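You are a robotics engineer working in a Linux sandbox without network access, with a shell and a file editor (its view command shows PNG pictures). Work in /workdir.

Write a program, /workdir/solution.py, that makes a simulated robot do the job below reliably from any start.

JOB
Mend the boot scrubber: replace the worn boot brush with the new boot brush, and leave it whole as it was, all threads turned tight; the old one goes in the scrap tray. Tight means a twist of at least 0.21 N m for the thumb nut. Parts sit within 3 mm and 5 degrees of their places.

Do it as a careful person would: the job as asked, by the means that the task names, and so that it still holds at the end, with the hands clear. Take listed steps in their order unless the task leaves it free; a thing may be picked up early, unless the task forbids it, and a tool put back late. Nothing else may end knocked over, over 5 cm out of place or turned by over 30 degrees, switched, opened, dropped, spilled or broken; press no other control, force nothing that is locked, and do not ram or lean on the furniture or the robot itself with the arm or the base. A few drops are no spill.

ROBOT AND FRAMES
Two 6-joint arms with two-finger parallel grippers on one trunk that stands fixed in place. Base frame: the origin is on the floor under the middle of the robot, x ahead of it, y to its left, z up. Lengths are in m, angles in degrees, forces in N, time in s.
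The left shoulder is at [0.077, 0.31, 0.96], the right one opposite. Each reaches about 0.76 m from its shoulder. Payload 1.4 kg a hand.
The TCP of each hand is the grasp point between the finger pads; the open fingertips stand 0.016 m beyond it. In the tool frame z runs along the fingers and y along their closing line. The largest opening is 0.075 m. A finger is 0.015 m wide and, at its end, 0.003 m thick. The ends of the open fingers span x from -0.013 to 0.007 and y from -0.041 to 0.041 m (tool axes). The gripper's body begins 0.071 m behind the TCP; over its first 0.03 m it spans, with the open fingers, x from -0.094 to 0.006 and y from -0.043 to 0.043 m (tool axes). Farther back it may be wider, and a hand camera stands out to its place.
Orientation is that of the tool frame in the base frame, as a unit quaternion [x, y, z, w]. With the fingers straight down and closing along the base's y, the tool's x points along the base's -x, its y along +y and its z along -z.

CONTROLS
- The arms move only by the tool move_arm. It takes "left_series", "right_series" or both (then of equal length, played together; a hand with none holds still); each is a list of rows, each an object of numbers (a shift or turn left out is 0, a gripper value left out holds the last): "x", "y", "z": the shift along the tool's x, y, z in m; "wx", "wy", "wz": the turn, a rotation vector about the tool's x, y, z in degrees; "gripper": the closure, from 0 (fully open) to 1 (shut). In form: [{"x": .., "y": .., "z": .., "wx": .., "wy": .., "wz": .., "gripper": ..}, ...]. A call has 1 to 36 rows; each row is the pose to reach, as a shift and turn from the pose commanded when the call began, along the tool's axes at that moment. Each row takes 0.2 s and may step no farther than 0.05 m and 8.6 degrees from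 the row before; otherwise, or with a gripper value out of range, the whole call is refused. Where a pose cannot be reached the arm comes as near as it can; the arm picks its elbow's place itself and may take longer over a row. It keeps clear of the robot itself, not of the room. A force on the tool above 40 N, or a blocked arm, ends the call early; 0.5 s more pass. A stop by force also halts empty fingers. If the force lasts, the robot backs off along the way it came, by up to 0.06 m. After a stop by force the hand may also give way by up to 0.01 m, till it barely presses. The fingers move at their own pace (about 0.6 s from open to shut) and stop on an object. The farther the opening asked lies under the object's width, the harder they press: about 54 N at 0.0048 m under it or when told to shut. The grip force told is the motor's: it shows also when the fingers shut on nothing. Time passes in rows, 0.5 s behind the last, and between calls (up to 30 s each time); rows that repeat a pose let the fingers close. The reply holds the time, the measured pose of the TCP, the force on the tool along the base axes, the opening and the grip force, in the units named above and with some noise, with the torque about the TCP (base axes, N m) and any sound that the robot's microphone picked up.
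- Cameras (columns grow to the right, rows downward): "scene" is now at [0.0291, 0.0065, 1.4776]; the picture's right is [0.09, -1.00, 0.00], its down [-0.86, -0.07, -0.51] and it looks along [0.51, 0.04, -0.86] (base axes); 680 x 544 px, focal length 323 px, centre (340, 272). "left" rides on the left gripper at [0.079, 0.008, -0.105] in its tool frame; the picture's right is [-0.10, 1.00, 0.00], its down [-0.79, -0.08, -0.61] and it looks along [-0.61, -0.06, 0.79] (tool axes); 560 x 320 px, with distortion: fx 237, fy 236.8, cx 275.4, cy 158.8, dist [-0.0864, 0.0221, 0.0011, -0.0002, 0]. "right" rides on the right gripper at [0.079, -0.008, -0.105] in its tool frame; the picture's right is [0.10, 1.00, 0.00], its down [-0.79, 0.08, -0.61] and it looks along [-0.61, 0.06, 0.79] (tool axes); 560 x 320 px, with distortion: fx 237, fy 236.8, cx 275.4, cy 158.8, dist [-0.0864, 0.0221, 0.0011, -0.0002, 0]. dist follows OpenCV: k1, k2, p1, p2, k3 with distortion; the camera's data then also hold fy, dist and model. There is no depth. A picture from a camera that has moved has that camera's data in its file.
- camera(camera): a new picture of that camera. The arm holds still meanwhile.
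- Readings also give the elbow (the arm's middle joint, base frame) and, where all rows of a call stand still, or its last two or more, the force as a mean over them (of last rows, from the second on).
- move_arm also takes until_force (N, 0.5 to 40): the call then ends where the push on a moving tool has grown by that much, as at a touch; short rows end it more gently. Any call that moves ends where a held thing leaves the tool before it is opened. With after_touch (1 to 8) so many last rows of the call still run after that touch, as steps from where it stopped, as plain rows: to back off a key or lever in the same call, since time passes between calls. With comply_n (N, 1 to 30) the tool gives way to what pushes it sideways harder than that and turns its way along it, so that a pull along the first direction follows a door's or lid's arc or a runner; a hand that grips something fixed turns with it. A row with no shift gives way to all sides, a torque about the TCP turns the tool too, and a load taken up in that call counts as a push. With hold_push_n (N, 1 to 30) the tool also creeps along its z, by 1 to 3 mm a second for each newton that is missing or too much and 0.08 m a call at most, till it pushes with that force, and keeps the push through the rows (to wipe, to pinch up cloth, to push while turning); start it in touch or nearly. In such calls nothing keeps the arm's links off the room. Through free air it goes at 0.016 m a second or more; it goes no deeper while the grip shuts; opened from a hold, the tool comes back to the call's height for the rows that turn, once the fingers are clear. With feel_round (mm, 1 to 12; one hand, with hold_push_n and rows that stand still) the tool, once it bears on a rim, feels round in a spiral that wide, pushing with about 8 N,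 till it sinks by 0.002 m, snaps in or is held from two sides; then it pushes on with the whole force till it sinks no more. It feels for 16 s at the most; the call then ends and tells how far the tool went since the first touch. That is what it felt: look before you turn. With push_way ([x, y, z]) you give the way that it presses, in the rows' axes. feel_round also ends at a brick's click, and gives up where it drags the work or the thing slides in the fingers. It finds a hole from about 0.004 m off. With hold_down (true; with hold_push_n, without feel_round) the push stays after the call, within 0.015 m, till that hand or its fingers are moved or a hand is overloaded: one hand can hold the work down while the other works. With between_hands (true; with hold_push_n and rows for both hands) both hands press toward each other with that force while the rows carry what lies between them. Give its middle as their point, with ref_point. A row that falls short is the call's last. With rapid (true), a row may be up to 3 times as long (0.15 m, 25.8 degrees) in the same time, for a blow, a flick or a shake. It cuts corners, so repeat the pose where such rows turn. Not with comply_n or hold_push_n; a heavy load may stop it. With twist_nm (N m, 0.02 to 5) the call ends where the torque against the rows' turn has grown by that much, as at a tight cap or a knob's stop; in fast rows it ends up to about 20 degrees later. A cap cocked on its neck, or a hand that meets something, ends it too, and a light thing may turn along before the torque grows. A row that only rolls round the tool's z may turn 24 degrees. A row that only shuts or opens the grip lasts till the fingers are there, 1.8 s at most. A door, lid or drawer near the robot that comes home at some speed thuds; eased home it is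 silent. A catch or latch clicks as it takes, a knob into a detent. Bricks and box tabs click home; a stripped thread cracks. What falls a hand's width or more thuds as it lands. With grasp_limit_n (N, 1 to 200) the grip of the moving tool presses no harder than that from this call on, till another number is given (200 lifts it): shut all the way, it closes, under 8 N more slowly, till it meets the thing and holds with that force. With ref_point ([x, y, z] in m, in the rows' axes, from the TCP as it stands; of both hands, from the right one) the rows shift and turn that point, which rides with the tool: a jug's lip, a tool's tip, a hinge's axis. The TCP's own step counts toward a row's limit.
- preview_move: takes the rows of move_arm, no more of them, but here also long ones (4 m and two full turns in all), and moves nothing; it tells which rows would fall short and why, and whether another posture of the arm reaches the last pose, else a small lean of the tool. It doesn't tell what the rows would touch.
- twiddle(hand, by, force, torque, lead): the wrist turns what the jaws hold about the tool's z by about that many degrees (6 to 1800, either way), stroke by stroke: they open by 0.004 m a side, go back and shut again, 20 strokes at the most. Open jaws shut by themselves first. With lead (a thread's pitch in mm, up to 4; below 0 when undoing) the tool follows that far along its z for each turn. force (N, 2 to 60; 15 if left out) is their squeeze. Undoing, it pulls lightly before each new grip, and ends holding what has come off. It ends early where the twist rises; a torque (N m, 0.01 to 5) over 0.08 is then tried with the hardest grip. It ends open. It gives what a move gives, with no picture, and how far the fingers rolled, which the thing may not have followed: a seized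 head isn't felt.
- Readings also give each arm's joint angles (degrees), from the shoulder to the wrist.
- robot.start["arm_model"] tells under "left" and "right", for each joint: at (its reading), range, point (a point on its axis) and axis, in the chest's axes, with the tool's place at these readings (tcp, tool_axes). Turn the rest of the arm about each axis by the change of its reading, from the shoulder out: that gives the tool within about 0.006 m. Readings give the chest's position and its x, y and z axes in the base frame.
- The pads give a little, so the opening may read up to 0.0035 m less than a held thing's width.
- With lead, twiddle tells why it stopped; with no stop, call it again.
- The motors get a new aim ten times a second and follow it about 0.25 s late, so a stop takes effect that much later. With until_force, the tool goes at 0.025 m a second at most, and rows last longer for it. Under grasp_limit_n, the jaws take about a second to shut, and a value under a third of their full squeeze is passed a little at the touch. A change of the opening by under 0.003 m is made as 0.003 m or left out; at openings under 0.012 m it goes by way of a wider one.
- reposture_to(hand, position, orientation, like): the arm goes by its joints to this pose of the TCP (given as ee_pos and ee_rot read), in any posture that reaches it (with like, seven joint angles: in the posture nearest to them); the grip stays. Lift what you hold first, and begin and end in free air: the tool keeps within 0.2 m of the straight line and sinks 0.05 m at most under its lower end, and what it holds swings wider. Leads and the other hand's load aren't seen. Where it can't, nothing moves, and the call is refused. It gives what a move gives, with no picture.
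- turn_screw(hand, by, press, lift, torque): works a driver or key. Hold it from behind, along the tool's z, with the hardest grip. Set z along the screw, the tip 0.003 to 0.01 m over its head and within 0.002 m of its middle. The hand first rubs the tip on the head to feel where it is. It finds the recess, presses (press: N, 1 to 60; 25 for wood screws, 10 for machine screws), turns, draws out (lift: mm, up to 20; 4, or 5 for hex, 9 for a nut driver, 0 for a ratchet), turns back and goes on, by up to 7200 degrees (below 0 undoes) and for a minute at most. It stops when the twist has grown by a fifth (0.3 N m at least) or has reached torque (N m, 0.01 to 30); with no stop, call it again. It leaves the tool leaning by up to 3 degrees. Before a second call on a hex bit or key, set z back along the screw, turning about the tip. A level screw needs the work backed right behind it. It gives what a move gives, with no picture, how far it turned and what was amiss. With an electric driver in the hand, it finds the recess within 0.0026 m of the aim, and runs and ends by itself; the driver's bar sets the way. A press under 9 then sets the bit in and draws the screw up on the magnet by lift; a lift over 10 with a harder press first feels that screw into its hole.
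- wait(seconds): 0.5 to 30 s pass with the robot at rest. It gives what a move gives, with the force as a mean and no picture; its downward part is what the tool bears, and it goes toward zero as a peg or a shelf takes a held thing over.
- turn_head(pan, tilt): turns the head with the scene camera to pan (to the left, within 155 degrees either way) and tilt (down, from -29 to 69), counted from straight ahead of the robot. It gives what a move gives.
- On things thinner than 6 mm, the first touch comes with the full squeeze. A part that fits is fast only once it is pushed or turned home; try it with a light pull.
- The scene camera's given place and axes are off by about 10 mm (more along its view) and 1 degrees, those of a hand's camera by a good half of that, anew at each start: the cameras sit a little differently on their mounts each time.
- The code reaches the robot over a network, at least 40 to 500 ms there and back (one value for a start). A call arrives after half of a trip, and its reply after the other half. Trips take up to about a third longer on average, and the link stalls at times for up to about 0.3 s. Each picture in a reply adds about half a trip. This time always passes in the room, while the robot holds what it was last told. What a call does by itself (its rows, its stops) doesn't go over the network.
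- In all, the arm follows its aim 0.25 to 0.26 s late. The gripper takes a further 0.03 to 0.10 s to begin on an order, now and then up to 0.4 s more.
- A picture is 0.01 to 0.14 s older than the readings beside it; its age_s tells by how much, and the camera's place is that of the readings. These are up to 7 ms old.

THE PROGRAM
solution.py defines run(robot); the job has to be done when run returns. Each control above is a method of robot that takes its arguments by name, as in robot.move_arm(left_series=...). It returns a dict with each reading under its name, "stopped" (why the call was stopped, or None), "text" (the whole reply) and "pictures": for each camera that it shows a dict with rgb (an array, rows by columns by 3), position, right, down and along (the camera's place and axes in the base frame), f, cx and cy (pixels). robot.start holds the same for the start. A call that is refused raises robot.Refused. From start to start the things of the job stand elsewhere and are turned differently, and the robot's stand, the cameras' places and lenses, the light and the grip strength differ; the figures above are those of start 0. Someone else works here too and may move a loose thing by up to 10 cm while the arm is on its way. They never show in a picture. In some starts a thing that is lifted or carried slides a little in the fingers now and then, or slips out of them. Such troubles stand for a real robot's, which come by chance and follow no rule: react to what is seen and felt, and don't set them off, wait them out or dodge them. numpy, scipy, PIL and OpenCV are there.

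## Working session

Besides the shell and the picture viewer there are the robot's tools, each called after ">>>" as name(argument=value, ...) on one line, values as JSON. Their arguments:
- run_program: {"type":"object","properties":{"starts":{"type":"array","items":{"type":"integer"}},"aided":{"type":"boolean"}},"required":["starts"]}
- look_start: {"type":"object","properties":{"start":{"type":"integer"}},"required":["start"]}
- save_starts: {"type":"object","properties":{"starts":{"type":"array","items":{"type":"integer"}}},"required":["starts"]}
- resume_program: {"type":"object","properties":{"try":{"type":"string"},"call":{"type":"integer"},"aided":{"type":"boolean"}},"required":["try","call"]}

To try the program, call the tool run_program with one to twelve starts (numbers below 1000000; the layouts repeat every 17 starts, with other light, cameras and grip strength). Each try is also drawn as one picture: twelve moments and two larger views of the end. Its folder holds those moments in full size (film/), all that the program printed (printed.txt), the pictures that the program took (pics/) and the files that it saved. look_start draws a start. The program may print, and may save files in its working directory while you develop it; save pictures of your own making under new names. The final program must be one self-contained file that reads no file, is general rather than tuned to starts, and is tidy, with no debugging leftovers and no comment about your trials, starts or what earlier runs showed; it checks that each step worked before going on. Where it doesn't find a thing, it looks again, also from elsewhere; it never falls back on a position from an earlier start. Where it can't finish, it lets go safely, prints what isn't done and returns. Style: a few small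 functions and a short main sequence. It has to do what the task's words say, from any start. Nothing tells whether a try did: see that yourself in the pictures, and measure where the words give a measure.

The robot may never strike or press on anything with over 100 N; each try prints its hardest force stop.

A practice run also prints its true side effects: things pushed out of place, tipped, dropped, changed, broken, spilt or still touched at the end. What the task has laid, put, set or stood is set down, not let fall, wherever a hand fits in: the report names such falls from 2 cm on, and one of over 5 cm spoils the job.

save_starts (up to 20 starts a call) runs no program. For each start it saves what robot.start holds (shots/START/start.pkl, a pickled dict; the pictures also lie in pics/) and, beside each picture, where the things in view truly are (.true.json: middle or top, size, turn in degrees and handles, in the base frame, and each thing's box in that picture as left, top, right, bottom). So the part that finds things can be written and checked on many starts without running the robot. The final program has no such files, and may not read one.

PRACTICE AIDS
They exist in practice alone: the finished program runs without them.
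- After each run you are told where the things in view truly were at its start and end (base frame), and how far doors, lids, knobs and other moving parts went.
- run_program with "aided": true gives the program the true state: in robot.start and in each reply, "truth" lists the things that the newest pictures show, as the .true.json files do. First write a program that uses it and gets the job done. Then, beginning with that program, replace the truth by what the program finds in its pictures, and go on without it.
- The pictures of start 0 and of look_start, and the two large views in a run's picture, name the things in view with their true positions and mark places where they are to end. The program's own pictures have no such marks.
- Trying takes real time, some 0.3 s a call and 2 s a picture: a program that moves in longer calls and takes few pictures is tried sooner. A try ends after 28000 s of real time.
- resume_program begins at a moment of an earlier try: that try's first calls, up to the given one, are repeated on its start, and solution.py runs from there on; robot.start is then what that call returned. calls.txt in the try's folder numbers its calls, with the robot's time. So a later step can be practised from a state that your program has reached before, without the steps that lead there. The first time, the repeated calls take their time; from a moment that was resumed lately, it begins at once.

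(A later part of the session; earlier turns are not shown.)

View /workdir/tmp/m.png

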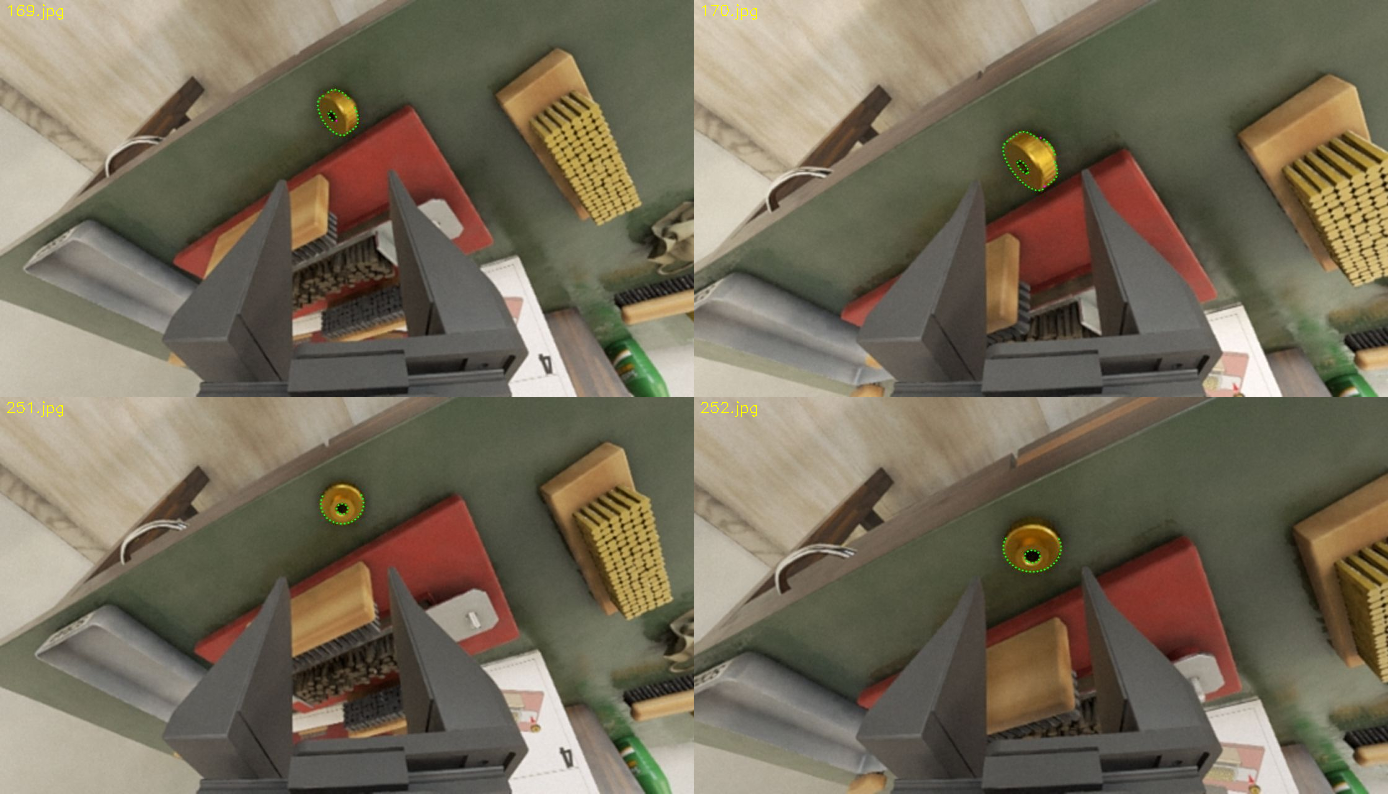

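```bash
cd /workdir && wc -l src/*.py && cat src/a_geom.py src/b_shapes.py
```

```text
   79 src/a_geom.py
  103 src/b_shapes.py
  186 src/c_vision.py
  191 src/d_arm.py
  125 src/e_world.py
  176 src/g_calibrate.py
  261 src/h_carry.py
  104 src/i_nuts.py
  107 src/j_fallen.py
   44 src/z_main.py
 1376 total
from contextlib import suppress
from copy import copy
from functools import cache
from itertools import product

import cv2
import numpy as np
from numpy.linalg import inv, norm
from scipy.optimize import least_squares
from scipy.spatial import ConvexHull
from scipy.spatial.transform import Rotation


class Failed(Exception):
    """A step did not work and cannot be made good."""


class Mishap(Failed):
    """A step did not work; it can be tried again after a new look."""


# ---------------------------------------------------------------- poses (4 x 4 matrices)

def shift(x=0.0, y=0.0, z=0.0):
    pose = np.eye(4)
    pose[:3, 3] = x, y, z
    return pose


def from_vector(v):
    """Pose from a shift and a rotation vector."""
    pose = shift(*v[:3])
    pose[:3, :3] = cv2.Rodrigues(np.array(v[3:], float))[0]
    return pose


def to_vector(pose):
    return np.r_[pose[:3, 3], Rotation.from_matrix(pose[:3, :3]).as_rotvec()]


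def turn(x=0.0, y=0.0, z=0.0):
    return from_vector(np.radians([0, 0, 0, x, y, z]))


def from_axes(axes, position):
    pose = shift(*position)
    pose[:3, :3] = Rotation.from_matrix(np.transpose(axes)).as_matrix()
    return pose


def apply(pose, points):
    return np.asarray(points) @ pose[:3, :3].T + pose[:3, 3]


def yaw_of(pose):
    return np.degrees(np.arctan2(pose[1, 0], pose[0, 0]))


def tilt_of(pose):
    return np.degrees(np.arccos(np.clip(pose[2, 2], -1, 1)))


def level(pose):
    return shift(*pose[:3, 3]) @ turn(z=yaw_of(pose))


def gap(a, b):
    """Distance (m) and angle (degrees) between two poses."""
    v = to_vector(inv(a) @ b)
    return norm(v[:3]), np.degrees(norm(v[3:]))


def between(a, b, t):
    return a @ from_vector(to_vector(inv(a) @ b) * t)


DOWN = turn(y=180)  # fingers down, hand camera on the robot's side


# ---------------------------------------------------------------- shapes of the things (mm)

COLOURS = dict(red=(160, 62, 56), wood=(210, 160, 98), brass=(160, 125, 30), steel=(150, 150, 143),
               black=(55, 54, 54), mud=(75, 62, 48), tan=(105, 82, 52), straw=(185, 145, 45), stalk=(210, 190, 135),
               grey=(135, 137, 140), hand=(85, 85, 87), bench=(82, 90, 74), pale=(190, 190, 185))
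OPPONENT = np.array([[1, -1, 0], [0, 1, -1], [0.1, 0.2, 0.1]])  # red-green, yellow-blue, brightness


class Part:
    """A convex piece of one colour. Only a sharp one has an outline worth fitting."""

    def __init__(self, corners_mm, colour, sharp=True):
        self.corners = np.array(corners_mm, float) / 1000
        self.faces = np.unique(ConvexHull(self.corners).equations.round(7), axis=0)
        self.colour, self.sharp = OPPONENT @ COLOURS[colour], sharp

    def at(self, pose):
        moved = copy(self)
        moved.corners, moved.faces = apply(pose, self.corners), self.faces @ inv(pose)
        return moved


def skin(parts):
    """Points along the edges of the parts, some millimetres apart."""
    sides = [part.corners[corners[:2]] for part in parts for corners in ConvexHull(part.corners).simplices]
    return np.vstack([np.linspace(a, b, int(norm(a - b) / 0.006) + 2) for a, b in sides])


def box(xs, ys, zs, bevel=0.0):
    signs = np.array([[i, j, k] for i in (-1, 1) for j in (-1, 1) for k in (-1, 1)])
    middle, half = np.mean([xs, ys, zs], 1), np.ptp([xs, ys, zs], axis=1) / 2
    ways = np.vstack([np.eye(3), (1 - np.eye(3)) * 0.707]) if bevel else [np.zeros(3)]
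    return np.vstack([middle + signs * (half - bevel + bevel * way) for way in ways])


def drum(rings, x=0.0):
    a = np.linspace(0, 2 * np.pi, 32, endpoint=False)
    return np.vstack([np.c_[x + r * np.cos(a), r * np.sin(a), np.full(32, z)] for r, z in rings])


def hand_parts(opening, side):
    """The fingers and the gripper's body in the tool frame; the two hands mirror each other."""
    waist = [(7.4, 5.9, -12.8), (7.4, 0.3, -12.8), (-27.5, 0.3, -12.8), (-27.5, 3.9, -12.8)]
    tip = waist + [(x, y, 11.7) for x in (7.4, -1) for y in (-0.1, 1.9)] + [(-5.3, -0.1, 15.2)]
    pieces = [(box((-4, 5.9), (-20, 34.8), (-76, -64.2)) - [0, opening * 500, 0]) * [1, -side, 1]]
    for way, shoulder, (x, y, z) in ((side, (7.4, 22.2, -52.4), (4.5, 24.1, -70.1)),
                                     (-side, (7.4, 23.4, -55.5), (7.4, 23.8, -63.2))):
        root = waist + [shoulder, (x, y, z), (x, 5, z), (-58.3, 2.7, -47.1), (-80, 5, z), (-80, y, z)]
        pieces += [(np.array(piece) + [0, opening * 500, 0]) * [1, way, 1] for piece in (tip, root)]
    return [Part(piece, "hand") for piece in pieces] + [Part(box((-90, 1), (-42, 42), (-100, -68)), "hand", False)]


@cache
def hand_skin(opening, side):
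    return skin(hand_parts(opening, side) + [Part(box((60, 100), (-28, 28), (-125, -90)), "hand")])  # with the camera


def base_parts():
    parts = [Part(box((-160, 160), (-100, 100), (4, 18.3), 1.5), "red"),
             Part(box((-140, 140), (-80, 80), (-20, 18)), "bench", False),
             Part(box((-100, 100), (-31, 31), (18, 23.5)), "red", False)]
    for s in (-1, 1):
        parts += [Part(box((-70, 70), (84.4 * s, 98.2 * s), (18, 77.9), 2), "wood"),
                  Part(box((-62, 62), (60 * s, 85 * s), (38, 76)), "black", False),
                  Part(drum([(11, 18), (11, 36.5)], 125 * s), "red"),
                  Part(drum([(4, 36), (4, 55.5), (2.5, 57)], 125 * s), "steel")]
    return parts


def frame_parts():
    end = np.array([(x, s * y, z) for x, y in ((74.7, 30), (137, 30), (145, 22)) for s in (-1, 1) for z in (0, 3)])
    pieces = end, box((-75, 75), (22.3, 30), (0, 3)), box((77, 79.8), (-26.8, 26.8), (3, 23.6))
    holes = [Part(drum([(4.5, 3), (4.5, 3.1)], 125 * s), "black") for s in (-1, 1)]
    return [Part(piece * [s, s, 1], "steel") for piece in pieces for s in (-1, 1)] + holes


@cache
def nut_parts(tilt):
    """A nut that rests tipped so far about y. Lying flat, its side mirrors the ground and shows no outline."""
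    radius, aslant, tipped = 16.3 if tilt else 15.5, 0 < tilt < 180, turn(y=tilt) @ shift(z=-0.0118)
    parts = [Part(drum([(8.5, 0), (8.5, 6.7)]), "brass", aslant),
             Part(drum([(radius - 0.3, 6.7), (radius, 7.2)]), "brass", tilt > 0),
             Part(drum([(radius, 7.2), (radius, 16.5)]), "brass", aslant),
             Part(drum([(radius, 16.5), (radius - 0.3, 17)]), "brass", tilt < 180)]
    lowest = min(apply(tipped, part.corners)[:, 2].min() for part in parts)
    bores = [Part(drum([(4.2, z), (4.2, z + 0.1)]), "black") for z in (-0.1, 17)]
    return [part.at(shift(z=-lowest) @ tipped) for part in parts + bores]


def brush_parts(worn):
    board = box((-95, 95), (-26, 26), (0, 18.3), 1.2)
    if worn:
        return [Part(board, "tan"), Part(box((-69, 69), (-20, 20), (18, 39)), "mud", False)]
    return [Part(board, "wood"), Part(box((-69, 69), (-18.5, 18.5), (18, 43)), "stalk", False),
            Part(box((-69, 69), (-18.5, 18.5), (43, 43.3)), "straw")]


def tray_parts():
    return ([Part(box((-65, 65), (-120, 120), (0, 4)), "grey")]
            + [Part(box((62 * s, 65 * s), (-120, 120), (0, 30)), "grey") for s in (-1, 1)]
            + [Part(box((-65, 65), (117 * s, 120 * s), (0, 30)), "grey") for s in (-1, 1)])
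```

```bash
cd /workdir && cat src/c_vision.py src/d_arm.py
```

```text
# ---------------------------------------------------------------- fitting shapes to pictures

CELL = 0.003  # the grain of maps of the bench


class View:
    """A picture with its lens and the camera's pose."""

    def __init__(self, picture):
        self.rgb, self.hand = picture["rgb"], []
        self.pose = from_axes([picture[k] for k in ("right", "down", "along")], picture["position"])
        self.focal = np.array([picture["f"], picture.get("fy", picture["f"])])
        self.centre = np.array([picture["cx"], picture["cy"]])
        self.lens = np.array(picture.get("dist", np.zeros(5)), float)
        self.colour = cv2.GaussianBlur((self.rgb @ OPPONENT.T).astype(np.float32), (0, 0), 0.6)

    def pixels(self, points):
        x, y = np.moveaxis(points[..., :2] / np.maximum(points[..., 2:], 1e-3), -1, 0)
        k1, k2, p1, p2, k3 = self.lens
        r = np.minimum(x * x + y * y, 4)
        g = 1 + r * (k1 + r * (k2 + r * k3))
        return np.stack([x * g + 2 * p1 * x * y + p2 * (r + 2 * x * x),
                         y * g + 2 * p2 * x * y + p1 * (r + 2 * y * y)], -1) * self.focal + self.centre

    def shows(self, points, margin=4):
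        uv = self.pixels(points)
        return ((uv > margin) & (uv < np.array(self.rgb.shape[1::-1]) - margin - 1)).all(-1) & (points[..., 2] > 0.02)

    def sample(self, uv):
        return cv2.remap(self.colour, uv.astype(np.float32), None, cv2.INTER_LINEAR, borderMode=cv2.BORDER_REPLICATE)

    def black_out(self, parts):
        """Blank what these parts, given in the camera's frame, cover."""
        for part in parts:
            if part.corners[:, 2].min() > 0.03:
                cv2.fillConvexPoly(self.colour, cv2.convexHull(np.int32(self.pixels(part.corners))), 0)

    def from_above(self, middle, cells):
        """The picture as a map of the plane through middle, so many cells to each side; and what it covers."""
        x, y = np.mgrid[-cells:cells + 1, -cells:cells + 1][::-1] * CELL
        points = apply(inv(self.pose) @ middle, np.stack([x, y, 0 * x], -1))
        return self.sample(self.pixels(points)), self.shows(points)


def depth_to(part, rays):
    """How far each ray from the origin goes before it enters the part (infinite if it misses)."""
    slope = rays @ part.faces[:, :3].T
    reach = -part.faces[:, 3] / np.where(slope == 0, 1e-12, slope)
    enter, leave = np.where(slope < 0, reach, -np.inf).max(1), np.where(slope >= 0, reach, np.inf).min(1)
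    return np.where((enter < leave) & (leave > 0), enter, np.inf)


def outline(part, step):
    """Points on the part's outline as seen from the origin, step radians apart, with outward normals."""
    points, towards = part.corners, -part.faces[np.argmax(part.faces[:, 3]), :3]
    if not part.sharp or (points @ towards).min() <= 0:
        return np.zeros((0, 6))
    flat = points @ np.linalg.svd([towards])[2][1:].T / (points @ towards)[:, None]
    start = points[cv2.convexHull((flat * 1000).astype(np.float32), returnPoints=False)[:, 0]]
    end = np.roll(start, -1, axis=0)
    normals = np.cross(start, end)
    length = norm(normals, axis=1) / norm(start, axis=1) / norm(end, axis=1)
    ends = np.cumsum(length)
    at = np.arange(step / 2, ends[-1], step)
    k = np.searchsorted(ends, at)
    t = ((ends[k] - at) / length[k])[:, None]
    normals = normals[k] / norm(normals[k], axis=1, keepdims=True)
    return np.c_[start[k] * t + end[k] * (1 - t), -normals * np.sign(normals @ points.mean(0))[:, None]]


def visible_edges(view, parts, others):
    """Outline points that nothing hides, their normals in the picture, and the colours to both sides.

    Where nothing known lies behind a point, it may be the dark bench or something pale."""
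    pixel, scene = 1 / view.focal[0], parts + others
    rims = [outline(part, 3 * pixel) for part in parts]
    owner, rims = np.repeat(np.arange(len(parts)), [len(r) for r in rims]), np.vstack(rims)
    seen = view.shows(rims[:, :3])
    points, outward, owner = rims[seen, :3], rims[seen, 3:], owner[seen]
    rays = points / norm(points, axis=1, keepdims=True)
    inside, outside = (np.array([depth_to(part, rays + s * 1.5 * pixel * outward) for part in scene]) for s in (-1, 1))
    colours = np.array([part.colour for part in scene])
    behind = np.array([np.where(np.isfinite(outside.min(0))[:, None], colours[outside.argmin(0)], OPPONENT @ COLOURS[ground])
                       for ground in ("bench", "pale")])
    keep = ((inside.argmin(0) == owner) & np.isfinite(inside.min(0)) & (outside.min(0) > norm(points, axis=1) - 0.004)
            & (norm(colours[owner] - behind, axis=2).max(0) > 20))
    uv = view.pixels(points)
    normal = (view.pixels(points + 1e-4 * np.cross(outward, rays)) - uv)[:, ::-1] * [1, -1]
    normal *= np.sign(((view.pixels(points + 1e-4 * outward) - uv) * normal).sum(1, keepdims=True))
    return points[keep], normal[keep] / norm(normal[keep], axis=1, keepdims=True), colours[owner[keep]], behind[:, keep]


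def match_edges(view, uv, normal, front, behind, reach):
    """Search along each normal for the expected colour step, in light or shade: where it is, and how clear."""
    along = np.arange(-reach - 1, reach + 1.01, 0.5)
    lines = uv[:, None] + along[:, None] * normal[:, None]
    colour = np.mean([view.sample(lines + side * normal[:, None, ::-1] * [1, -1]) for side in (-1.5, 0, 1.5)], 0)
    step = (front - behind)[:, :, None]
    size = np.maximum(norm(step, axis=3, keepdims=True), 20)
    light = np.clip((colour[:, :-4] + colour[:, 4:])[..., 2] / (front + behind)[..., 2:], 0.4, 1.3)
    change = (colour[:, :-4] - colour[:, 4:]) / size
    like = (change * step / size).sum(3)
    unlike = np.sqrt(np.maximum((change ** 2).sum(3) - like ** 2, 0))
    left, middle, right, along = like[..., :-2], like[..., 1:-1], like[..., 2:], along[3:-3]
    score = np.minimum((like - unlike / 2) / light, 0.35)[..., 1:-1] * (1 - 0.4 * (along / reach) ** 2)
    score = np.where((middle >= left) & (middle > right), score, -1)
    best = score.max(2).argmax(0), np.arange(len(uv)), score.max(0).argmax(1)
    fine = (left - right)[best] / np.minimum((left + right - 2 * middle)[best], -1e-6) / 4
    return uv + (along[best[2]] + np.clip(fine, -0.5, 0.5))[:, None] * normal, np.clip((score[best] - 0.06) / 0.15, 0, 1)


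def fit_outline(view, parts, guess, spread, others=(), reach=12):
    """Pose of the parts in the camera's frame, near guess, and the share of their outline that was found.

    spread is the doubt about guess, in mm and degrees along the parts' own axes."""
    DEBUG("input", view, parts, guess, spread, others, reach)
    prior = np.diag(np.r_[np.array(spread[:3]) / 1000, np.radians(spread[3:])] ** -2.0)
    pose, nudges = guess, [from_vector(e) for e in np.eye(6) * 1e-5]
    for reach in np.r_[np.geomspace(reach, 4, 3 + int(reach / 5)), 4]:
        points, normal, front, behind = visible_edges(view, [part.at(pose) for part in parts], list(others))
        if len(points) < 10:
            return guess, 0.0
        found, clear = match_edges(view, view.pixels(points), normal, front, behind, reach)
        local, blur = apply(inv(pose), points), np.maximum(0.6, 0.0004 * view.focal[0] / points[:, 2])

        def misses(at):
            return ((view.pixels(apply(at, local)) - found) * normal).sum(1)

        for scale in np.maximum(blur, reach / np.array([[2], [4], [6], [8]])):
            miss = misses(pose)
            slope = np.array([misses(pose @ nudge) - miss for nudge in nudges]) * 1e5
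            weighted = slope * clear / (scale ** 2 + miss ** 2) / 4
            pull = weighted @ miss + prior @ to_vector(inv(guess) @ pose)
            pose = pose @ from_vector(-np.linalg.solve(weighted @ slope.T + prior, pull))
    DEBUG("fit", view, view.pixels(apply(pose, local)), (clear > 0.2) & (abs(misses(pose)) < 2 * blur))
    return pose, np.mean((clear > 0.2) & (abs(misses(pose)) < 2 * blur))


def plan_of(parts):
    """A map of the parts with a rim of bare bench."""
    half = (abs(np.vstack([part.corners for part in parts])[:, :2]).max(0) / CELL).astype(int) + 4
    plan = np.full((*(2 * half[::-1] + 1), 3), OPPONENT @ COLOURS["bench"], np.float32)
    for part in sorted(parts, key=lambda part: part.corners[:, 2].max()):
        rim = cv2.convexHull(np.int32(np.round(part.corners[:, :2] / CELL + half)))
        cv2.fillConvexPoly(plan, rim, part.colour.tolist())
    return cv2.GaussianBlur(plan, (0, 0), 1)


def likely_places(view, parts, middle, radius, count=6):
    """Level poses within radius of middle where the picture is most like the parts, the best first."""
    plan, height = plan_of(parts), np.mean([part.corners[:, 2].max() for part in parts])
    contrast, found = np.sum((plan - plan.mean((0, 1))) ** 2), []
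    for yaw in range(0, 180 if plan.shape[0] != plan.shape[1] else 1, 6):
        seen = view.from_above(middle @ turn(z=yaw) @ shift(z=height), int(radius / CELL) + max(plan.shape) // 2)[0]
        likeness, strength = (cv2.matchTemplate(seen, plan, way) for way in (cv2.TM_CCOEFF_NORMED, cv2.TM_CCOEFF))
        score = likeness * np.clip(strength / contrast / 0.25, 0, 1)
        for cell in np.argwhere((score == cv2.dilate(score, np.ones((9, 9)))) & (score > 0.2)):
            x, y = (cell - np.array(score.shape) // 2)[::-1] * CELL
            if np.hypot(x, y) < radius:
                found.append((score[tuple(cell)], middle @ turn(z=yaw) @ shift(x, y)))
    places = []
    for score, pose in sorted(found, key=lambda f: -f[0]):
        if len(places) < count and all(gap(pose, other)[0] > 0.025 for _, other in places):
            places.append((score, pose))
    return places


def brass_map(view, middle, cells):
    """A map of how much each spot looks like a nut: a small patch of deep yellow."""
    seen, covered = view.from_above(middle, cells)
    red, green, blue = cv2.split(seen @ inv(OPPONENT).T + 5)
    yellow = np.float32(covered & (blue < 0.5 * green) & (0.55 * red < green) & (green < red))
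    return cv2.GaussianBlur(yellow, (0, 0), 3) - cv2.GaussianBlur(yellow, (0, 0), 9)


def bare_bench(view, middle, cells):
    """A map of how far each spot of the plain green bench top is from anything else."""
    seen, covered = view.from_above(middle, cells)
    rgb = seen @ inv(OPPONENT).T / np.percentile(view.rgb, 88, axis=(0, 1))
    tone = cv2.GaussianBlur(np.log(np.maximum(rgb, 0.01)), (0, 0), 1.5)
    green = covered & (tone @ [-0.5, 1, -0.5] > 0.06)
    rough = cv2.morphologyEx(tone.mean(2), cv2.MORPH_GRADIENT, np.ones((3, 3))) > 0.13
    bare = green & ~rough & (abs(tone - np.median(tone[green], 0)).max(2) < 0.4)
    return cv2.distanceTransform(cv2.medianBlur(np.uint8(bare), 5), cv2.DIST_L2, 5) * CELL


# ---------------------------------------------------------------- the arms

JOINTS = [0, 1, 3, 4, 5, 6]  # the third of the seven readings is a blank
STICKING = np.radians([0.21, 0.68, 0.4, 0.34, 0.3, 0.29])  # how far a moving joint trails its command
SPARE_BEND = np.radians([0, 0, 27, 0, 0, 0])  # a straighter elbow leaves no reach in hand
FULL_OPENING, ROW_TIME = 0.075, 0.2


class Arm:
    """One arm. Poses are true tool poses: the joint readings corrected by what its camera has shown."""

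    def __init__(self, robot, name):
        self.robot, self.name, self.side = robot, name, 1 if name == "left" else -1
        model, chest = robot.start["arm_model"][name], np.array(robot.start["chest position"])
        self.zero, self.range = np.radians(model["at"])[JOINTS], np.radians(model["range"])[JOINTS]
        self.points, self.axes = np.array(model["point"])[JOINTS] + chest, np.array(model["axis"])[JOINTS]
        self.axes /= norm(self.axes, axis=1, keepdims=True)
        self.tool = from_axes(model["tool_axes"], model["tcp"] + chest)
        self.offsets = np.zeros(6)
        self.read(robot.start)
        self.aim, self.closure, self.load, self.grasp = self.joints, 0.0, None, None
        self.drag, self.sag, self.learning = np.zeros(6), np.zeros(6), 1.0
        self.mount = inv(self.forward(self.joints)[0]) @ View(robot.start["pictures"][name]).pose

    @property
    def limits(self):
        """The joints' limits hold for the readings as well as for the true angles."""
        return self.range - np.c_[np.minimum(self.offsets, 0), np.maximum(self.offsets, 0)]

    def forward(self, joints):
        """Tool pose and Jacobian."""
        pose, axes, points = np.eye(4), [], []
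        for axis, point, angle in zip(self.axes, self.points, joints - self.zero):
            axes.append(pose[:3, :3] @ axis)
            points.append(apply(pose, point))
            pose = pose @ from_vector(np.r_[point, axis * angle]) @ shift(*-point)
        pose = pose @ self.tool
        return pose, np.c_[np.cross(axes, pose[:3, 3] - points), axes].T

    def inverse(self, goal, joints):
        """Joint angles for a tool pose, limits aside, or None if the arm is too short."""
        for _ in range(25):
            pose, jacobian = self.forward(joints)
            miss = np.r_[goal[:3, 3] - pose[:3, 3], cv2.Rodrigues(goal[:3, :3] @ pose[:3, :3].T)[0][:, 0]]
            if abs(miss).max() < 1e-5:
                return joints
            step = np.linalg.solve(jacobian.T @ jacobian + 1e-6 * np.eye(6), jacobian.T @ miss)
            joints = joints + step * min(1, 0.5 / abs(step).max())
        return None

    def bearing(self, pose):
        return np.degrees(np.arctan2(*(pose[:2, 3] - self.points[0, :2])[::-1]))

    def roll(self, pose):
        """How far a tool pose is turned from the arm's own direction."""
        return (yaw_of(pose @ DOWN) - self.bearing(pose) + 180) % 360 - 180

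    def solve(self, goal):
        """The joint readings at which the tool is truly at goal, or None."""
        azimuth, roll = np.radians([self.bearing(goal), self.roll(goal)])
        joints = self.inverse(goal, np.array([azimuth * self.axes[0, 2], 0.6, 1.2, 1.1, np.pi / 2, roll * self.side]))
        return None if joints is None else joints - self.offsets

    def slack(self, *goals):
        """Degrees left to the nearest joint limit over these poses; negative if one is out of reach."""
        worst = np.inf
        for goal in goals:
            joints = self.solve(goal)
            if joints is None:
                return -90.0
            worst = min(worst, *(joints - self.limits[:, 0] - SPARE_BEND), *(self.limits[:, 1] - joints))
        return np.degrees(worst)

    def eased(self, goal, tips=range(0, 11, 2), margin=0):
        """The pose tipped outward by the first of these angles that brings it within reach, else by the best."""
        pivot, tried = shift(*goal[:3, 3]) @ turn(z=self.bearing(goal)), []
        for tip in tips:
            pose = pivot @ turn(y=-tip) @ inv(pivot) @ goal
            tried.append((self.slack(pose), pose))
            if tried[-1][0] > margin:
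                break
        return max(tried, key=lambda t: t[0])[1]

    def reaches(self, goal, margin):
        """Whether a pose is so many degrees inside the joints' limits; a margin below 0 allows that much tipping."""
        return self.slack(self.eased(goal, range(0, 1 - margin, 2)) if margin < 0 else goal) > max(margin, 0)

    def read(self, reply):
        self.reply, self.opening = reply, reply[self.name + "_gripper_width"]
        self.force, self.twist = np.array(reply[self.name + "_ft_force"]), reply[self.name + "_ft_torque"][2]
        told = from_axes(Rotation.from_quat(reply[self.name + "_ee_rot"]).as_matrix().T, reply[self.name + "_ee_pos"])
        rough = np.radians(reply[self.name + "_joint angles"])[JOINTS]
        fine = self.inverse(told, rough)
        self.joints = rough if fine is None else rough + np.clip(fine - rough, -0.005, 0.005)

    @property
    def pose(self):
        return self.forward(self.joints + self.offsets)[0]

    def send(self, aims, closures, **options):
        """Play joint commands as the rows of one call."""
        start, rows = inv(self.forward(self.aim)[0]), []
        for aim, closure in zip(aims, closures):
            v = to_vector(start @ self.forward(aim)[0])
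            rows.append(dict(zip(("x", "y", "z", "wx", "wy", "wz", "gripper"),
                                 np.r_[v[:3], np.degrees(v[3:]), closure].tolist())))
        self.read(self.robot.move_arm(**{self.name + "_series": rows}, **options))
        self.aim, self.closure = aims[-1], closures[-1]
        whole = not self.reply["stopped"] and "out of reach" not in self.reply["text"]
        if not whole or "hold_push_n" in options:
            self.aim, self.drag, self.sag, self.learning = self.joints, np.zeros(6), np.zeros(6), 1.0
        DEBUG("move", self, options, len(rows))
        return whole

    def play(self, path, closures=None, touching=False, **options):
        """Follow joint postures, aiming past each by what friction and load hold back. True if nothing stopped it."""
        rows, at = [(self.aim, self.closure)], self.joints
        longest, widest = (0.05, 25) if options.get("rapid") else (0.048, 8.4)
        for joints, closure in zip(path, closures or [self.closure] * len(path)):
            last, moves = rows[-1][0], abs(joints - at) > 0.001
            self.drag, at = np.where(moves, np.sign(joints - at) * STICKING, self.drag), np.where(moves, joints, at)
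            aim = np.where(moves, at + self.drag + self.sag, last)
            aim = np.clip(aim, self.limits[:, 0] + 0.006, self.limits[:, 1] - 0.006)
            distance, angle = gap(self.forward(last)[0], self.forward(aim)[0])
            count = int(max(distance / longest, angle / widest) * 1.03) + 1
            rows += [(last + (aim - last) * (k + 1) / count, closure) for k in range(count)]
        whole = all(self.send(*zip(*rows[k:k + 36]), **options) for k in range(1, len(rows), 36))
        if whole and not touching:
            self.sag = self.sag + self.learning * (self.aim - self.drag - self.sag - self.joints)
            self.learning = 0.6
        return whole

    def postures(self, poses):
        path = [self.solve(self.eased(pose)) for pose in poses]
        if any(joints is None for joints in path):
            raise Mishap("a place is out of reach")
        return path

    def travel(self, *goals):
        """Go by the joints through these poses."""
        path = [self.joints]
        for joints in self.postures(goals):
            poses = [self.forward(path[-1] + (joints - path[-1]) * t)[0] for t in np.linspace(0, 1, 5)]
            count = int(max(max(d / 0.035, a / 14) for d, a in map(gap, poses, poses[1:])) * 4) + 1
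            path += list(np.linspace(path[-1], joints, count + 1)[1:])
        return self.play(path[1:], rapid=True)

    def line(self, *goals, speed=0.08, **options):
        """Move the tool in straight lines through these poses."""
        poses = [self.pose]
        for goal in goals:
            start, (distance, angle) = poses[-1], gap(poses[-1], goal)
            count = int(max(distance / speed / ROW_TIME, angle / 6)) + 1
            poses += [between(start, goal, (k + 1) / count) for k in range(count)]
        return self.play(self.postures(poses[1:]), **options)

    def settle(self, goal, within=0.001):
        """Creep up on goal till the readings say that the tool is there."""
        sag, before = self.sag, self.pose
        for attempt in range(5):
            distance, angle = gap(self.pose, goal)
            if attempt > 1 and distance > 0.002: DEBUG("settle", attempt, round(distance * 1000, 1))
            if distance < within and angle < 0.7:
                return
            if attempt > 1 and distance > 0.006 and gap(self.pose, before)[0] < 0.0015:
                self.sag = sag
                self.relax()
                raise Mishap(f"the {self.name} hand met something")
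            before = self.pose
            self.line(goal, goal, goal, speed=max(0.02, distance * 1.5))

    def relax(self):
        """Stop pressing on whatever the tool touches."""
        self.drag = np.zeros(6)
        self.send([self.joints + self.sag], [self.closure])

    def grip(self, opening):
        """Open the fingers so far, or shut them hard; returns the opening reached."""
        self.send([self.aim], [1 - opening / FULL_OPENING])
        self.learning = 1.0
        return self.opening

    def snap(self):
        view = View(self.robot.camera(camera=self.name)["pictures"][self.name])
        view.pose = self.pose @ self.mount
        if self.load:
            self.load.pose = self.pose @ inv(self.grasp)
        view.hand = [part.at(inv(self.mount)) for part in hand_parts(self.opening, self.side)]
        return view
```

```bash
cd /workdir && cat src/e_world.py src/g_calibrate.py
```

```text
# ---------------------------------------------------------------- what is known of the bench

BENCH = 0.78
WORK_AREA, MAP_CELLS = shift(0.42, 0.1, BENCH) @ turn(z=180), 200
PLATE_TOP, BRUSH_SEAT, FRAME_SEAT, NUT_SEAT = 0.0183, 0.019, 0.037, 0.040
STUD_SPAN, PITCH, THREAD_LENGTH = 0.125, 0.00125, 0.0075
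# doubt about a pose, in mm and degrees along and about the thing's own axes
ROUGHLY, RESTING = (15, 15, 8, 2, 2, 5), (15, 15, 4, 2, 2, 5)
CLOSELY, IN_HAND = (4, 4, 3, 1, 1, 1.5), (4, 0.7, 2, 0.3, 4, 0.7)


class Thing:
    """Something on the bench; its origin is the middle of its foot.

    It is gripped across its width, at the height hold and at one of the offsets along it, the first if possible."""

    def __init__(self, name, parts, width=0.0, hold=0.0, offsets=(0,), turns=(0, 180)):
        self.name, self.parts, self.skin = name, parts, skin(parts)
        self.width, self.hold, self.offsets, self.turns = width, hold, offsets, turns
        self.opening, self.leeway, self.size = min(width + 0.018, FULL_OPENING), 0.004, self.skin.max()
        self.pose, self.host, self.seated, self.mishaps = shift(x=-5), None, False, 0


class Nut(Thing):
    def __init__(self, name):
        super().__init__(name, nut_parts(0), 0.031, 0.0115, turns=range(0, 360, 20))
        self.tilt = 0

    def tip(self, tilt):
        """Note the tilt at which it rests. Aslant, the fingers may meet it at any of its widths."""
        self.tilt, self.parts, self.leeway = tilt, nut_parts(tilt), 0.02 if tilt % 180 else 0.004


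class Place:
    """Where a thing is to go: on a host, or on the bench. It goes in by depth; a snug place is felt for."""

    def __init__(self, host, offset, depth=0.0, snug=False):
        self.host, self.offset, self.depth, self.snug = host, offset, depth, snug

    @property
    def pose(self):
        return self.host.pose @ self.offset if self.host else self.offset

    def turned(self, angle):
        return Place(self.host, self.offset @ turn(z=angle), self.depth, self.snug)


class World:
    def __init__(self, robot):
        self.robot, self.head_error, self.bare = robot, np.eye(4), None
        self.arms = Arm(robot, "left"), Arm(robot, "right")
        self.base, self.tray = Thing("scrubber", base_parts()), Thing("scrap tray", tray_parts())
        self.frame = Thing("scraper frame", frame_parts(), 0.06, 0.003, (-0.012, 0.0))
        self.worn = Thing("worn brush", brush_parts(True), 0.052, 0.0172, (0.0, -0.02, 0.02, -0.04, 0.04, -0.06, 0.06))
        self.new = Thing("new brush", brush_parts(False), 0.052, 0.0155, (-0.035, -0.05, -0.02, 0.0))
        self.nuts = [Nut("left nut"), Nut("right nut")]
        self.things = [self.base, self.tray, self.frame, self.worn, self.new] + self.nuts
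        self.seats = {self.frame: shift(z=FRAME_SEAT), self.worn: shift(z=BRUSH_SEAT),
                      self.nuts[0]: shift(-STUD_SPAN, 0, NUT_SEAT), self.nuts[1]: shift(STUD_SPAN, 0, NUT_SEAT)}
        for thing, seat in self.seats.items():
            thing.pose, thing.host, thing.seated = self.base.pose @ seat, self.base, True

    def group(self, thing):
        return [other for other in self.things if other is thing or other.host is thing]

    def move(self, thing, pose):
        """Note a new pose of a thing; what rests on it goes along."""
        change = pose @ inv(thing.pose)
        for other in self.group(thing):
            other.pose = change @ other.pose

    def shape(self, things, origin):
        return [part.at(inv(origin) @ thing.pose) for thing in things for part in thing.parts]

    def besides(self, thing):
        return [other for other in self.things if other not in self.group(thing)]

    def room(self, points, thing):
        """How far the points are from all other things; negative inside one."""
        return min((points @ part.faces[:, :3].T + part.faces[:, 3]).max(1).min()
                   for part in self.shape(self.besides(thing), np.eye(4)))

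    def match(self, view, thing, guess, spread, reach):
        if thing in self.nuts and spread is not IN_HAND:  # too small to tell its distance by, so it keeps its height
            spread = *spread[:2], 1, *spread[3:]
        seen, share = fit_outline(view, self.shape(self.group(thing), thing.pose), inv(view.pose) @ guess, spread,
                                  self.shape(self.besides(thing), view.pose) + view.hand, reach)
        DEBUG("look", thing.name, round(share, 2), to_vector(inv(guess) @ view.pose @ seen) * ([1000] * 3 + [57.3] * 3))
        return view.pose @ seen, share

    def fit(self, view, thing, spread, reach, least=0.45):
        """Correct a thing's pose from a picture. False if less than that share of its outline is seen there."""
        pose, share = self.match(view, thing, thing.pose, spread, reach)
        if share > least:
            self.move(thing, pose)
        return share > least

    def may_lie(self, thing, pose, doubt):
        """Whether a thing could rest at this pose: on something, in nothing, and not where its twin is."""
        room = self.room(apply(pose, thing.skin), thing)
        twins = [other for other in self.besides(thing) if other.width == thing.width != 0]
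        return (-doubt < room and min(room, pose[2, 3] - BENCH - 0.01) < doubt
                and all(gap(pose, twin.pose)[0] > 0.025 for twin in twins))

    def search(self, view, thing, middle, radius, least=1.15):
        """Look for a thing all round middle, on the bench or on other things. False if it isn't seen.

        A place scores up to 1 for its colours and 1 for its outline, and needs the least score given."""
        parts, found = self.shape(self.group(thing), thing.pose), []
        pose, share = self.match(view, thing, thing.pose, RESTING, 16)
        if share > 0.7 and self.may_lie(thing, pose, 0.007):
            found.append((0.6 + share, pose))
        for height in (0, PLATE_TOP, NUT_SEAT, 0.06) if thing.width else (0,):
            plane = shift(*middle[:2, 3], BENCH + height) @ turn(z=yaw_of(middle))
            for likeness, guess in likely_places(view, parts, plane, radius):
                if self.may_lie(thing, guess, 0.012):
                    pose, share = self.match(view, thing, guess, RESTING, 10)
                    if share > 0.45 and likeness + share > least and self.may_lie(thing, pose, 0.007):
                        found.append((likeness + share, pose))
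                    DEBUG("cand", height, round(likeness, 2), round(share, 2), pose[:3, 3] * 1000)
        if found:
            self.move(thing, max(found, key=lambda f: f[0])[1])
        return bool(found)


# ---------------------------------------------------------------- looking about

PAD = shift(-0.0025, 0, 0.008)  # the spot on the finger pads that takes hold
CRUISE = BENCH + 0.125  # an empty hand travels at this height


def hand_at(place, yaw=0.0, lean=0.0):
    """Tool pose with the pads at a place: turned to yaw, then leaning about the closing line, camera side down."""
    return shift(*place[:3, 3]) @ turn(z=yaw) @ turn(y=-lean) @ DOWN @ inv(PAD)


def at_height(pose, z):
    return shift(z=z - pose[2, 3]) @ pose


def aloft(arm, pose, z=CRUISE):
    return arm.eased(at_height(pose, z), range(0, 50, 5), 4)


def rise(arm, z=CRUISE):
    if arm.pose[2, 3] < z - 0.01:
        arm.line(*[aloft(arm, arm.pose, step) for step in np.linspace(arm.pose[2, 3], z, 5)[1:]], speed=0.15)


def go_home(arm, y=0.32):
    goal = hand_at(shift(0.26, y * arm.side, 1.02))
    if gap(arm.pose, goal)[0] > 0.04:
        rise(arm)
        arm.travel(goal)


def take_turn(world, arm):
    """Get the other arm out of this one's way, and this one up from the bench."""
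    for other in world.arms:
        if other is not arm and other.pose[1, 3] * other.side < 0.4:
            go_home(other)
    rise(arm)


def hand_view(world, place, z, roll):
    """A picture of a place by the nearer hand, which stands back from it at that height."""
    arm = world.arms[int(place[1, 3] < 0)]
    yaw = arm.bearing(place) + roll
    take_turn(world, arm)
    arm.travel(aloft(arm, hand_at(shift(*place[:3, 3]) @ turn(z=yaw) @ shift(-0.07), yaw, 5), z))
    return arm.snap()


def head_view(world, pan=12):
    for arm in world.arms:
        go_home(arm, 0.6 if arm.side > 0 else 0.38)
    world.robot.turn_head(pan=pan, tilt=56)
    view = View(world.robot.camera(camera="scene")["pictures"]["scene"])
    view.pose = world.head_error @ view.pose
    return view


def find(world, thing):
    """Search for a thing with the nearer hand's camera and the head's, from one side after another."""
    known = thing.pose[0, 3] > 0
    middle = thing.pose if known else WORK_AREA
    for roll, pan, least in ((0, 12, 1.25), (50, -10, 1.15), (-50, 35, 1.0)):
        if (known or roll) and world.search(hand_view(world, middle, CRUISE + 0.06, roll), thing, middle, 0.2, least):
            return
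        if world.search(head_view(world, pan), thing, WORK_AREA, 0.55, least):
            return
    raise Failed(f"the {thing.name} is nowhere to be seen")


def look(world, arm, thing, spread, reach, least=0.45):
    """Correct the poses of a thing's host and of the thing by the hand's camera. False if it isn't seen."""
    view = arm.snap()
    if thing.host and world.fit(view, thing.host, spread, reach):
        return thing.seated or world.fit(view, thing, CLOSELY, 10, least)
    return not thing.seated and world.fit(view, thing, spread, reach, least)


def map_bench(world):
    world.bare = bare_bench(head_view(world), WORK_AREA, MAP_CELLS)


def is_clear(world, points):
    """Whether all points are over bare bench, or out over its front edge."""
    x, y = np.clip(np.int32(apply(inv(WORK_AREA), points)[:, :2] / CELL) + MAP_CELLS, 0, 2 * MAP_CELLS).T
    return np.all((world.bare[y, x] > 0) | (x > np.percentile(np.nonzero(world.bare)[1], 90)))


def free_places(world, thing, least=0.015):
    """Places for a thing with at least so much bare bench around it, roomy ones to its front left first."""
    found, near = [], shift(-0.2, 0.2) @ thing.pose
    spots = np.argwhere(world.bare[::3, ::3] > 0.04)[:, ::-1] * 3
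    for angle in range(0, 180, 15):
        footprint = np.unique(np.int32(apply(turn(z=angle), thing.skin)[:, :2] / CELL), axis=0)
        x, y = np.clip(spots[:, None] + footprint, 0, 2 * MAP_CELLS).T
        margins, offsets = world.bare[y, x].min(0), (spots - MAP_CELLS) * CELL
        costs = norm(offsets - (inv(WORK_AREA) @ near)[:2, 3], axis=1) - 5 * np.minimum(margins, 0.04)
        while (margins > least).any():
            best = np.argmin(np.where(margins > least, costs, np.inf))
            found.append((costs[best], WORK_AREA @ shift(*offsets[best]) @ turn(z=angle)))
            margins[norm(offsets - offsets[best], axis=1) < 0.06] = 0
    return (Place(None, pose) for _, pose in sorted(found, key=lambda f: f[0])
            if world.room(apply(pose, thing.skin), thing) > 0.01)


# ---------------------------------------------------------------- getting to know the arms

def find_camera_mount(arm):
    """Where the hand camera truly sits, from how it sees its own fingers in front of the wall."""
    rise(arm, 1.0)
    go_home(arm)
    for lean in (80, 95, 65):
        arm.travel(hand_at(shift(0.40, 0.3 * arm.side, 1.15), 0, lean))
        view = arm.snap()
        fits = [fit_outline(view, hand_parts(arm.opening, arm.side), shift(x, y) @ inv(arm.mount),
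                            (8, 8, 8, 0.5, 0.5, 0.5), reach=24)
                for x, y in product((-0.009, 0, 0.009), repeat=2)]
        seen, share = max(fits, key=lambda fit: fit[1])
        seen, share = fit_outline(view, hand_parts(arm.opening, arm.side), seen, (5, 5, 5, 0.3, 0.3, 0.3))
        DEBUG("mount", share, to_vector(inv(arm.mount) @ inv(seen)) * 1000)
        if share > 0.75:
            arm.mount = inv(seen)
            return
    raise Failed(f"the {arm.name} hand's camera does not show its fingers")


def fit_joint_offsets(world, guess, sightings):
    """What the arms' joint readings are off by, and where the scrubber stands, so that all sightings agree."""
    def misses(x):
        offsets = dict(zip(world.arms, x[6:].reshape(2, 6)))
        gaps = [to_vector(inv(arm.forward(joints + offsets[arm])[0] @ seen) @ guess @ from_vector(x[:6]))
                for arm, joints, seen in sightings]
        return np.r_[np.ravel(gaps / np.repeat([.001, .004], 3)), x / ([.015, .015, .002, .001, .001] + [.03] * 13)]

    best = least_squares(misses, np.zeros(18), loss="soft_l1").x
    world.move(world.base, guess @ from_vector(best[:6]))
    for arm, offsets in zip(world.arms, best[6:].reshape(2, 6)):
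        arm.offsets = offsets
    DEBUG("cal", np.degrees(best[6:]), world.base.pose[:3, 3] * 1000, yaw_of(world.base.pose), np.abs(misses(best)[:-18]).max())


def find_joint_offsets(world):
    """Look at the scrubber with each hand from several postures."""
    base, guess, sightings = world.base, at_height(level(world.base.pose), BENCH), []
    for arm in world.arms:
        go_home(arm)
        take_turn(world, arm)
        count = 0
        for u, v, z, lean, roll in ((.08, -.06, .16, 15, 0), (.16, -.02, .14, 15, -50), (.04, -.02, .14, 5, 45),
                                    (.10, -.03, .14, 35, 25), (.125, 0, .11, 10, -25)):
            spot = guess @ shift(-u * arm.side, v)
            arm.travel(aloft(arm, hand_at(spot, arm.bearing(spot) + roll * arm.side, lean), BENCH + z))
            view = arm.snap()
            tries = [world.match(view, base, base.pose @ shift(x, y), (20, 20, 20, 6, 6, 6), 24)
                     for x, y in product((0,) if count else (-0.03, 0, 0.03), repeat=2)]
            pose, share = max(tries, key=lambda t: t[1])
            if share > 0.6:
                sightings.append((arm, arm.joints, inv(arm.pose) @ pose))
                fit_joint_offsets(world, guess, sightings)
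                count += 1
        if count < 3:
            raise Failed(f"the {arm.name} hand's camera does not find the scrubber")


def get_ready(world):
    for arm in world.arms:
        find_camera_mount(arm)
    find(world, world.base)
    seen = world.base.pose
    find_joint_offsets(world)
    world.head_error = world.base.pose @ inv(seen)
    for thing in (world.new, world.tray, world.tray):  # the second look at the tray is a close one
        find(world, thing)
        DEBUG("found", thing.name, thing.pose[:3, 3] * 1000, yaw_of(thing.pose))
    map_bench(world)
```

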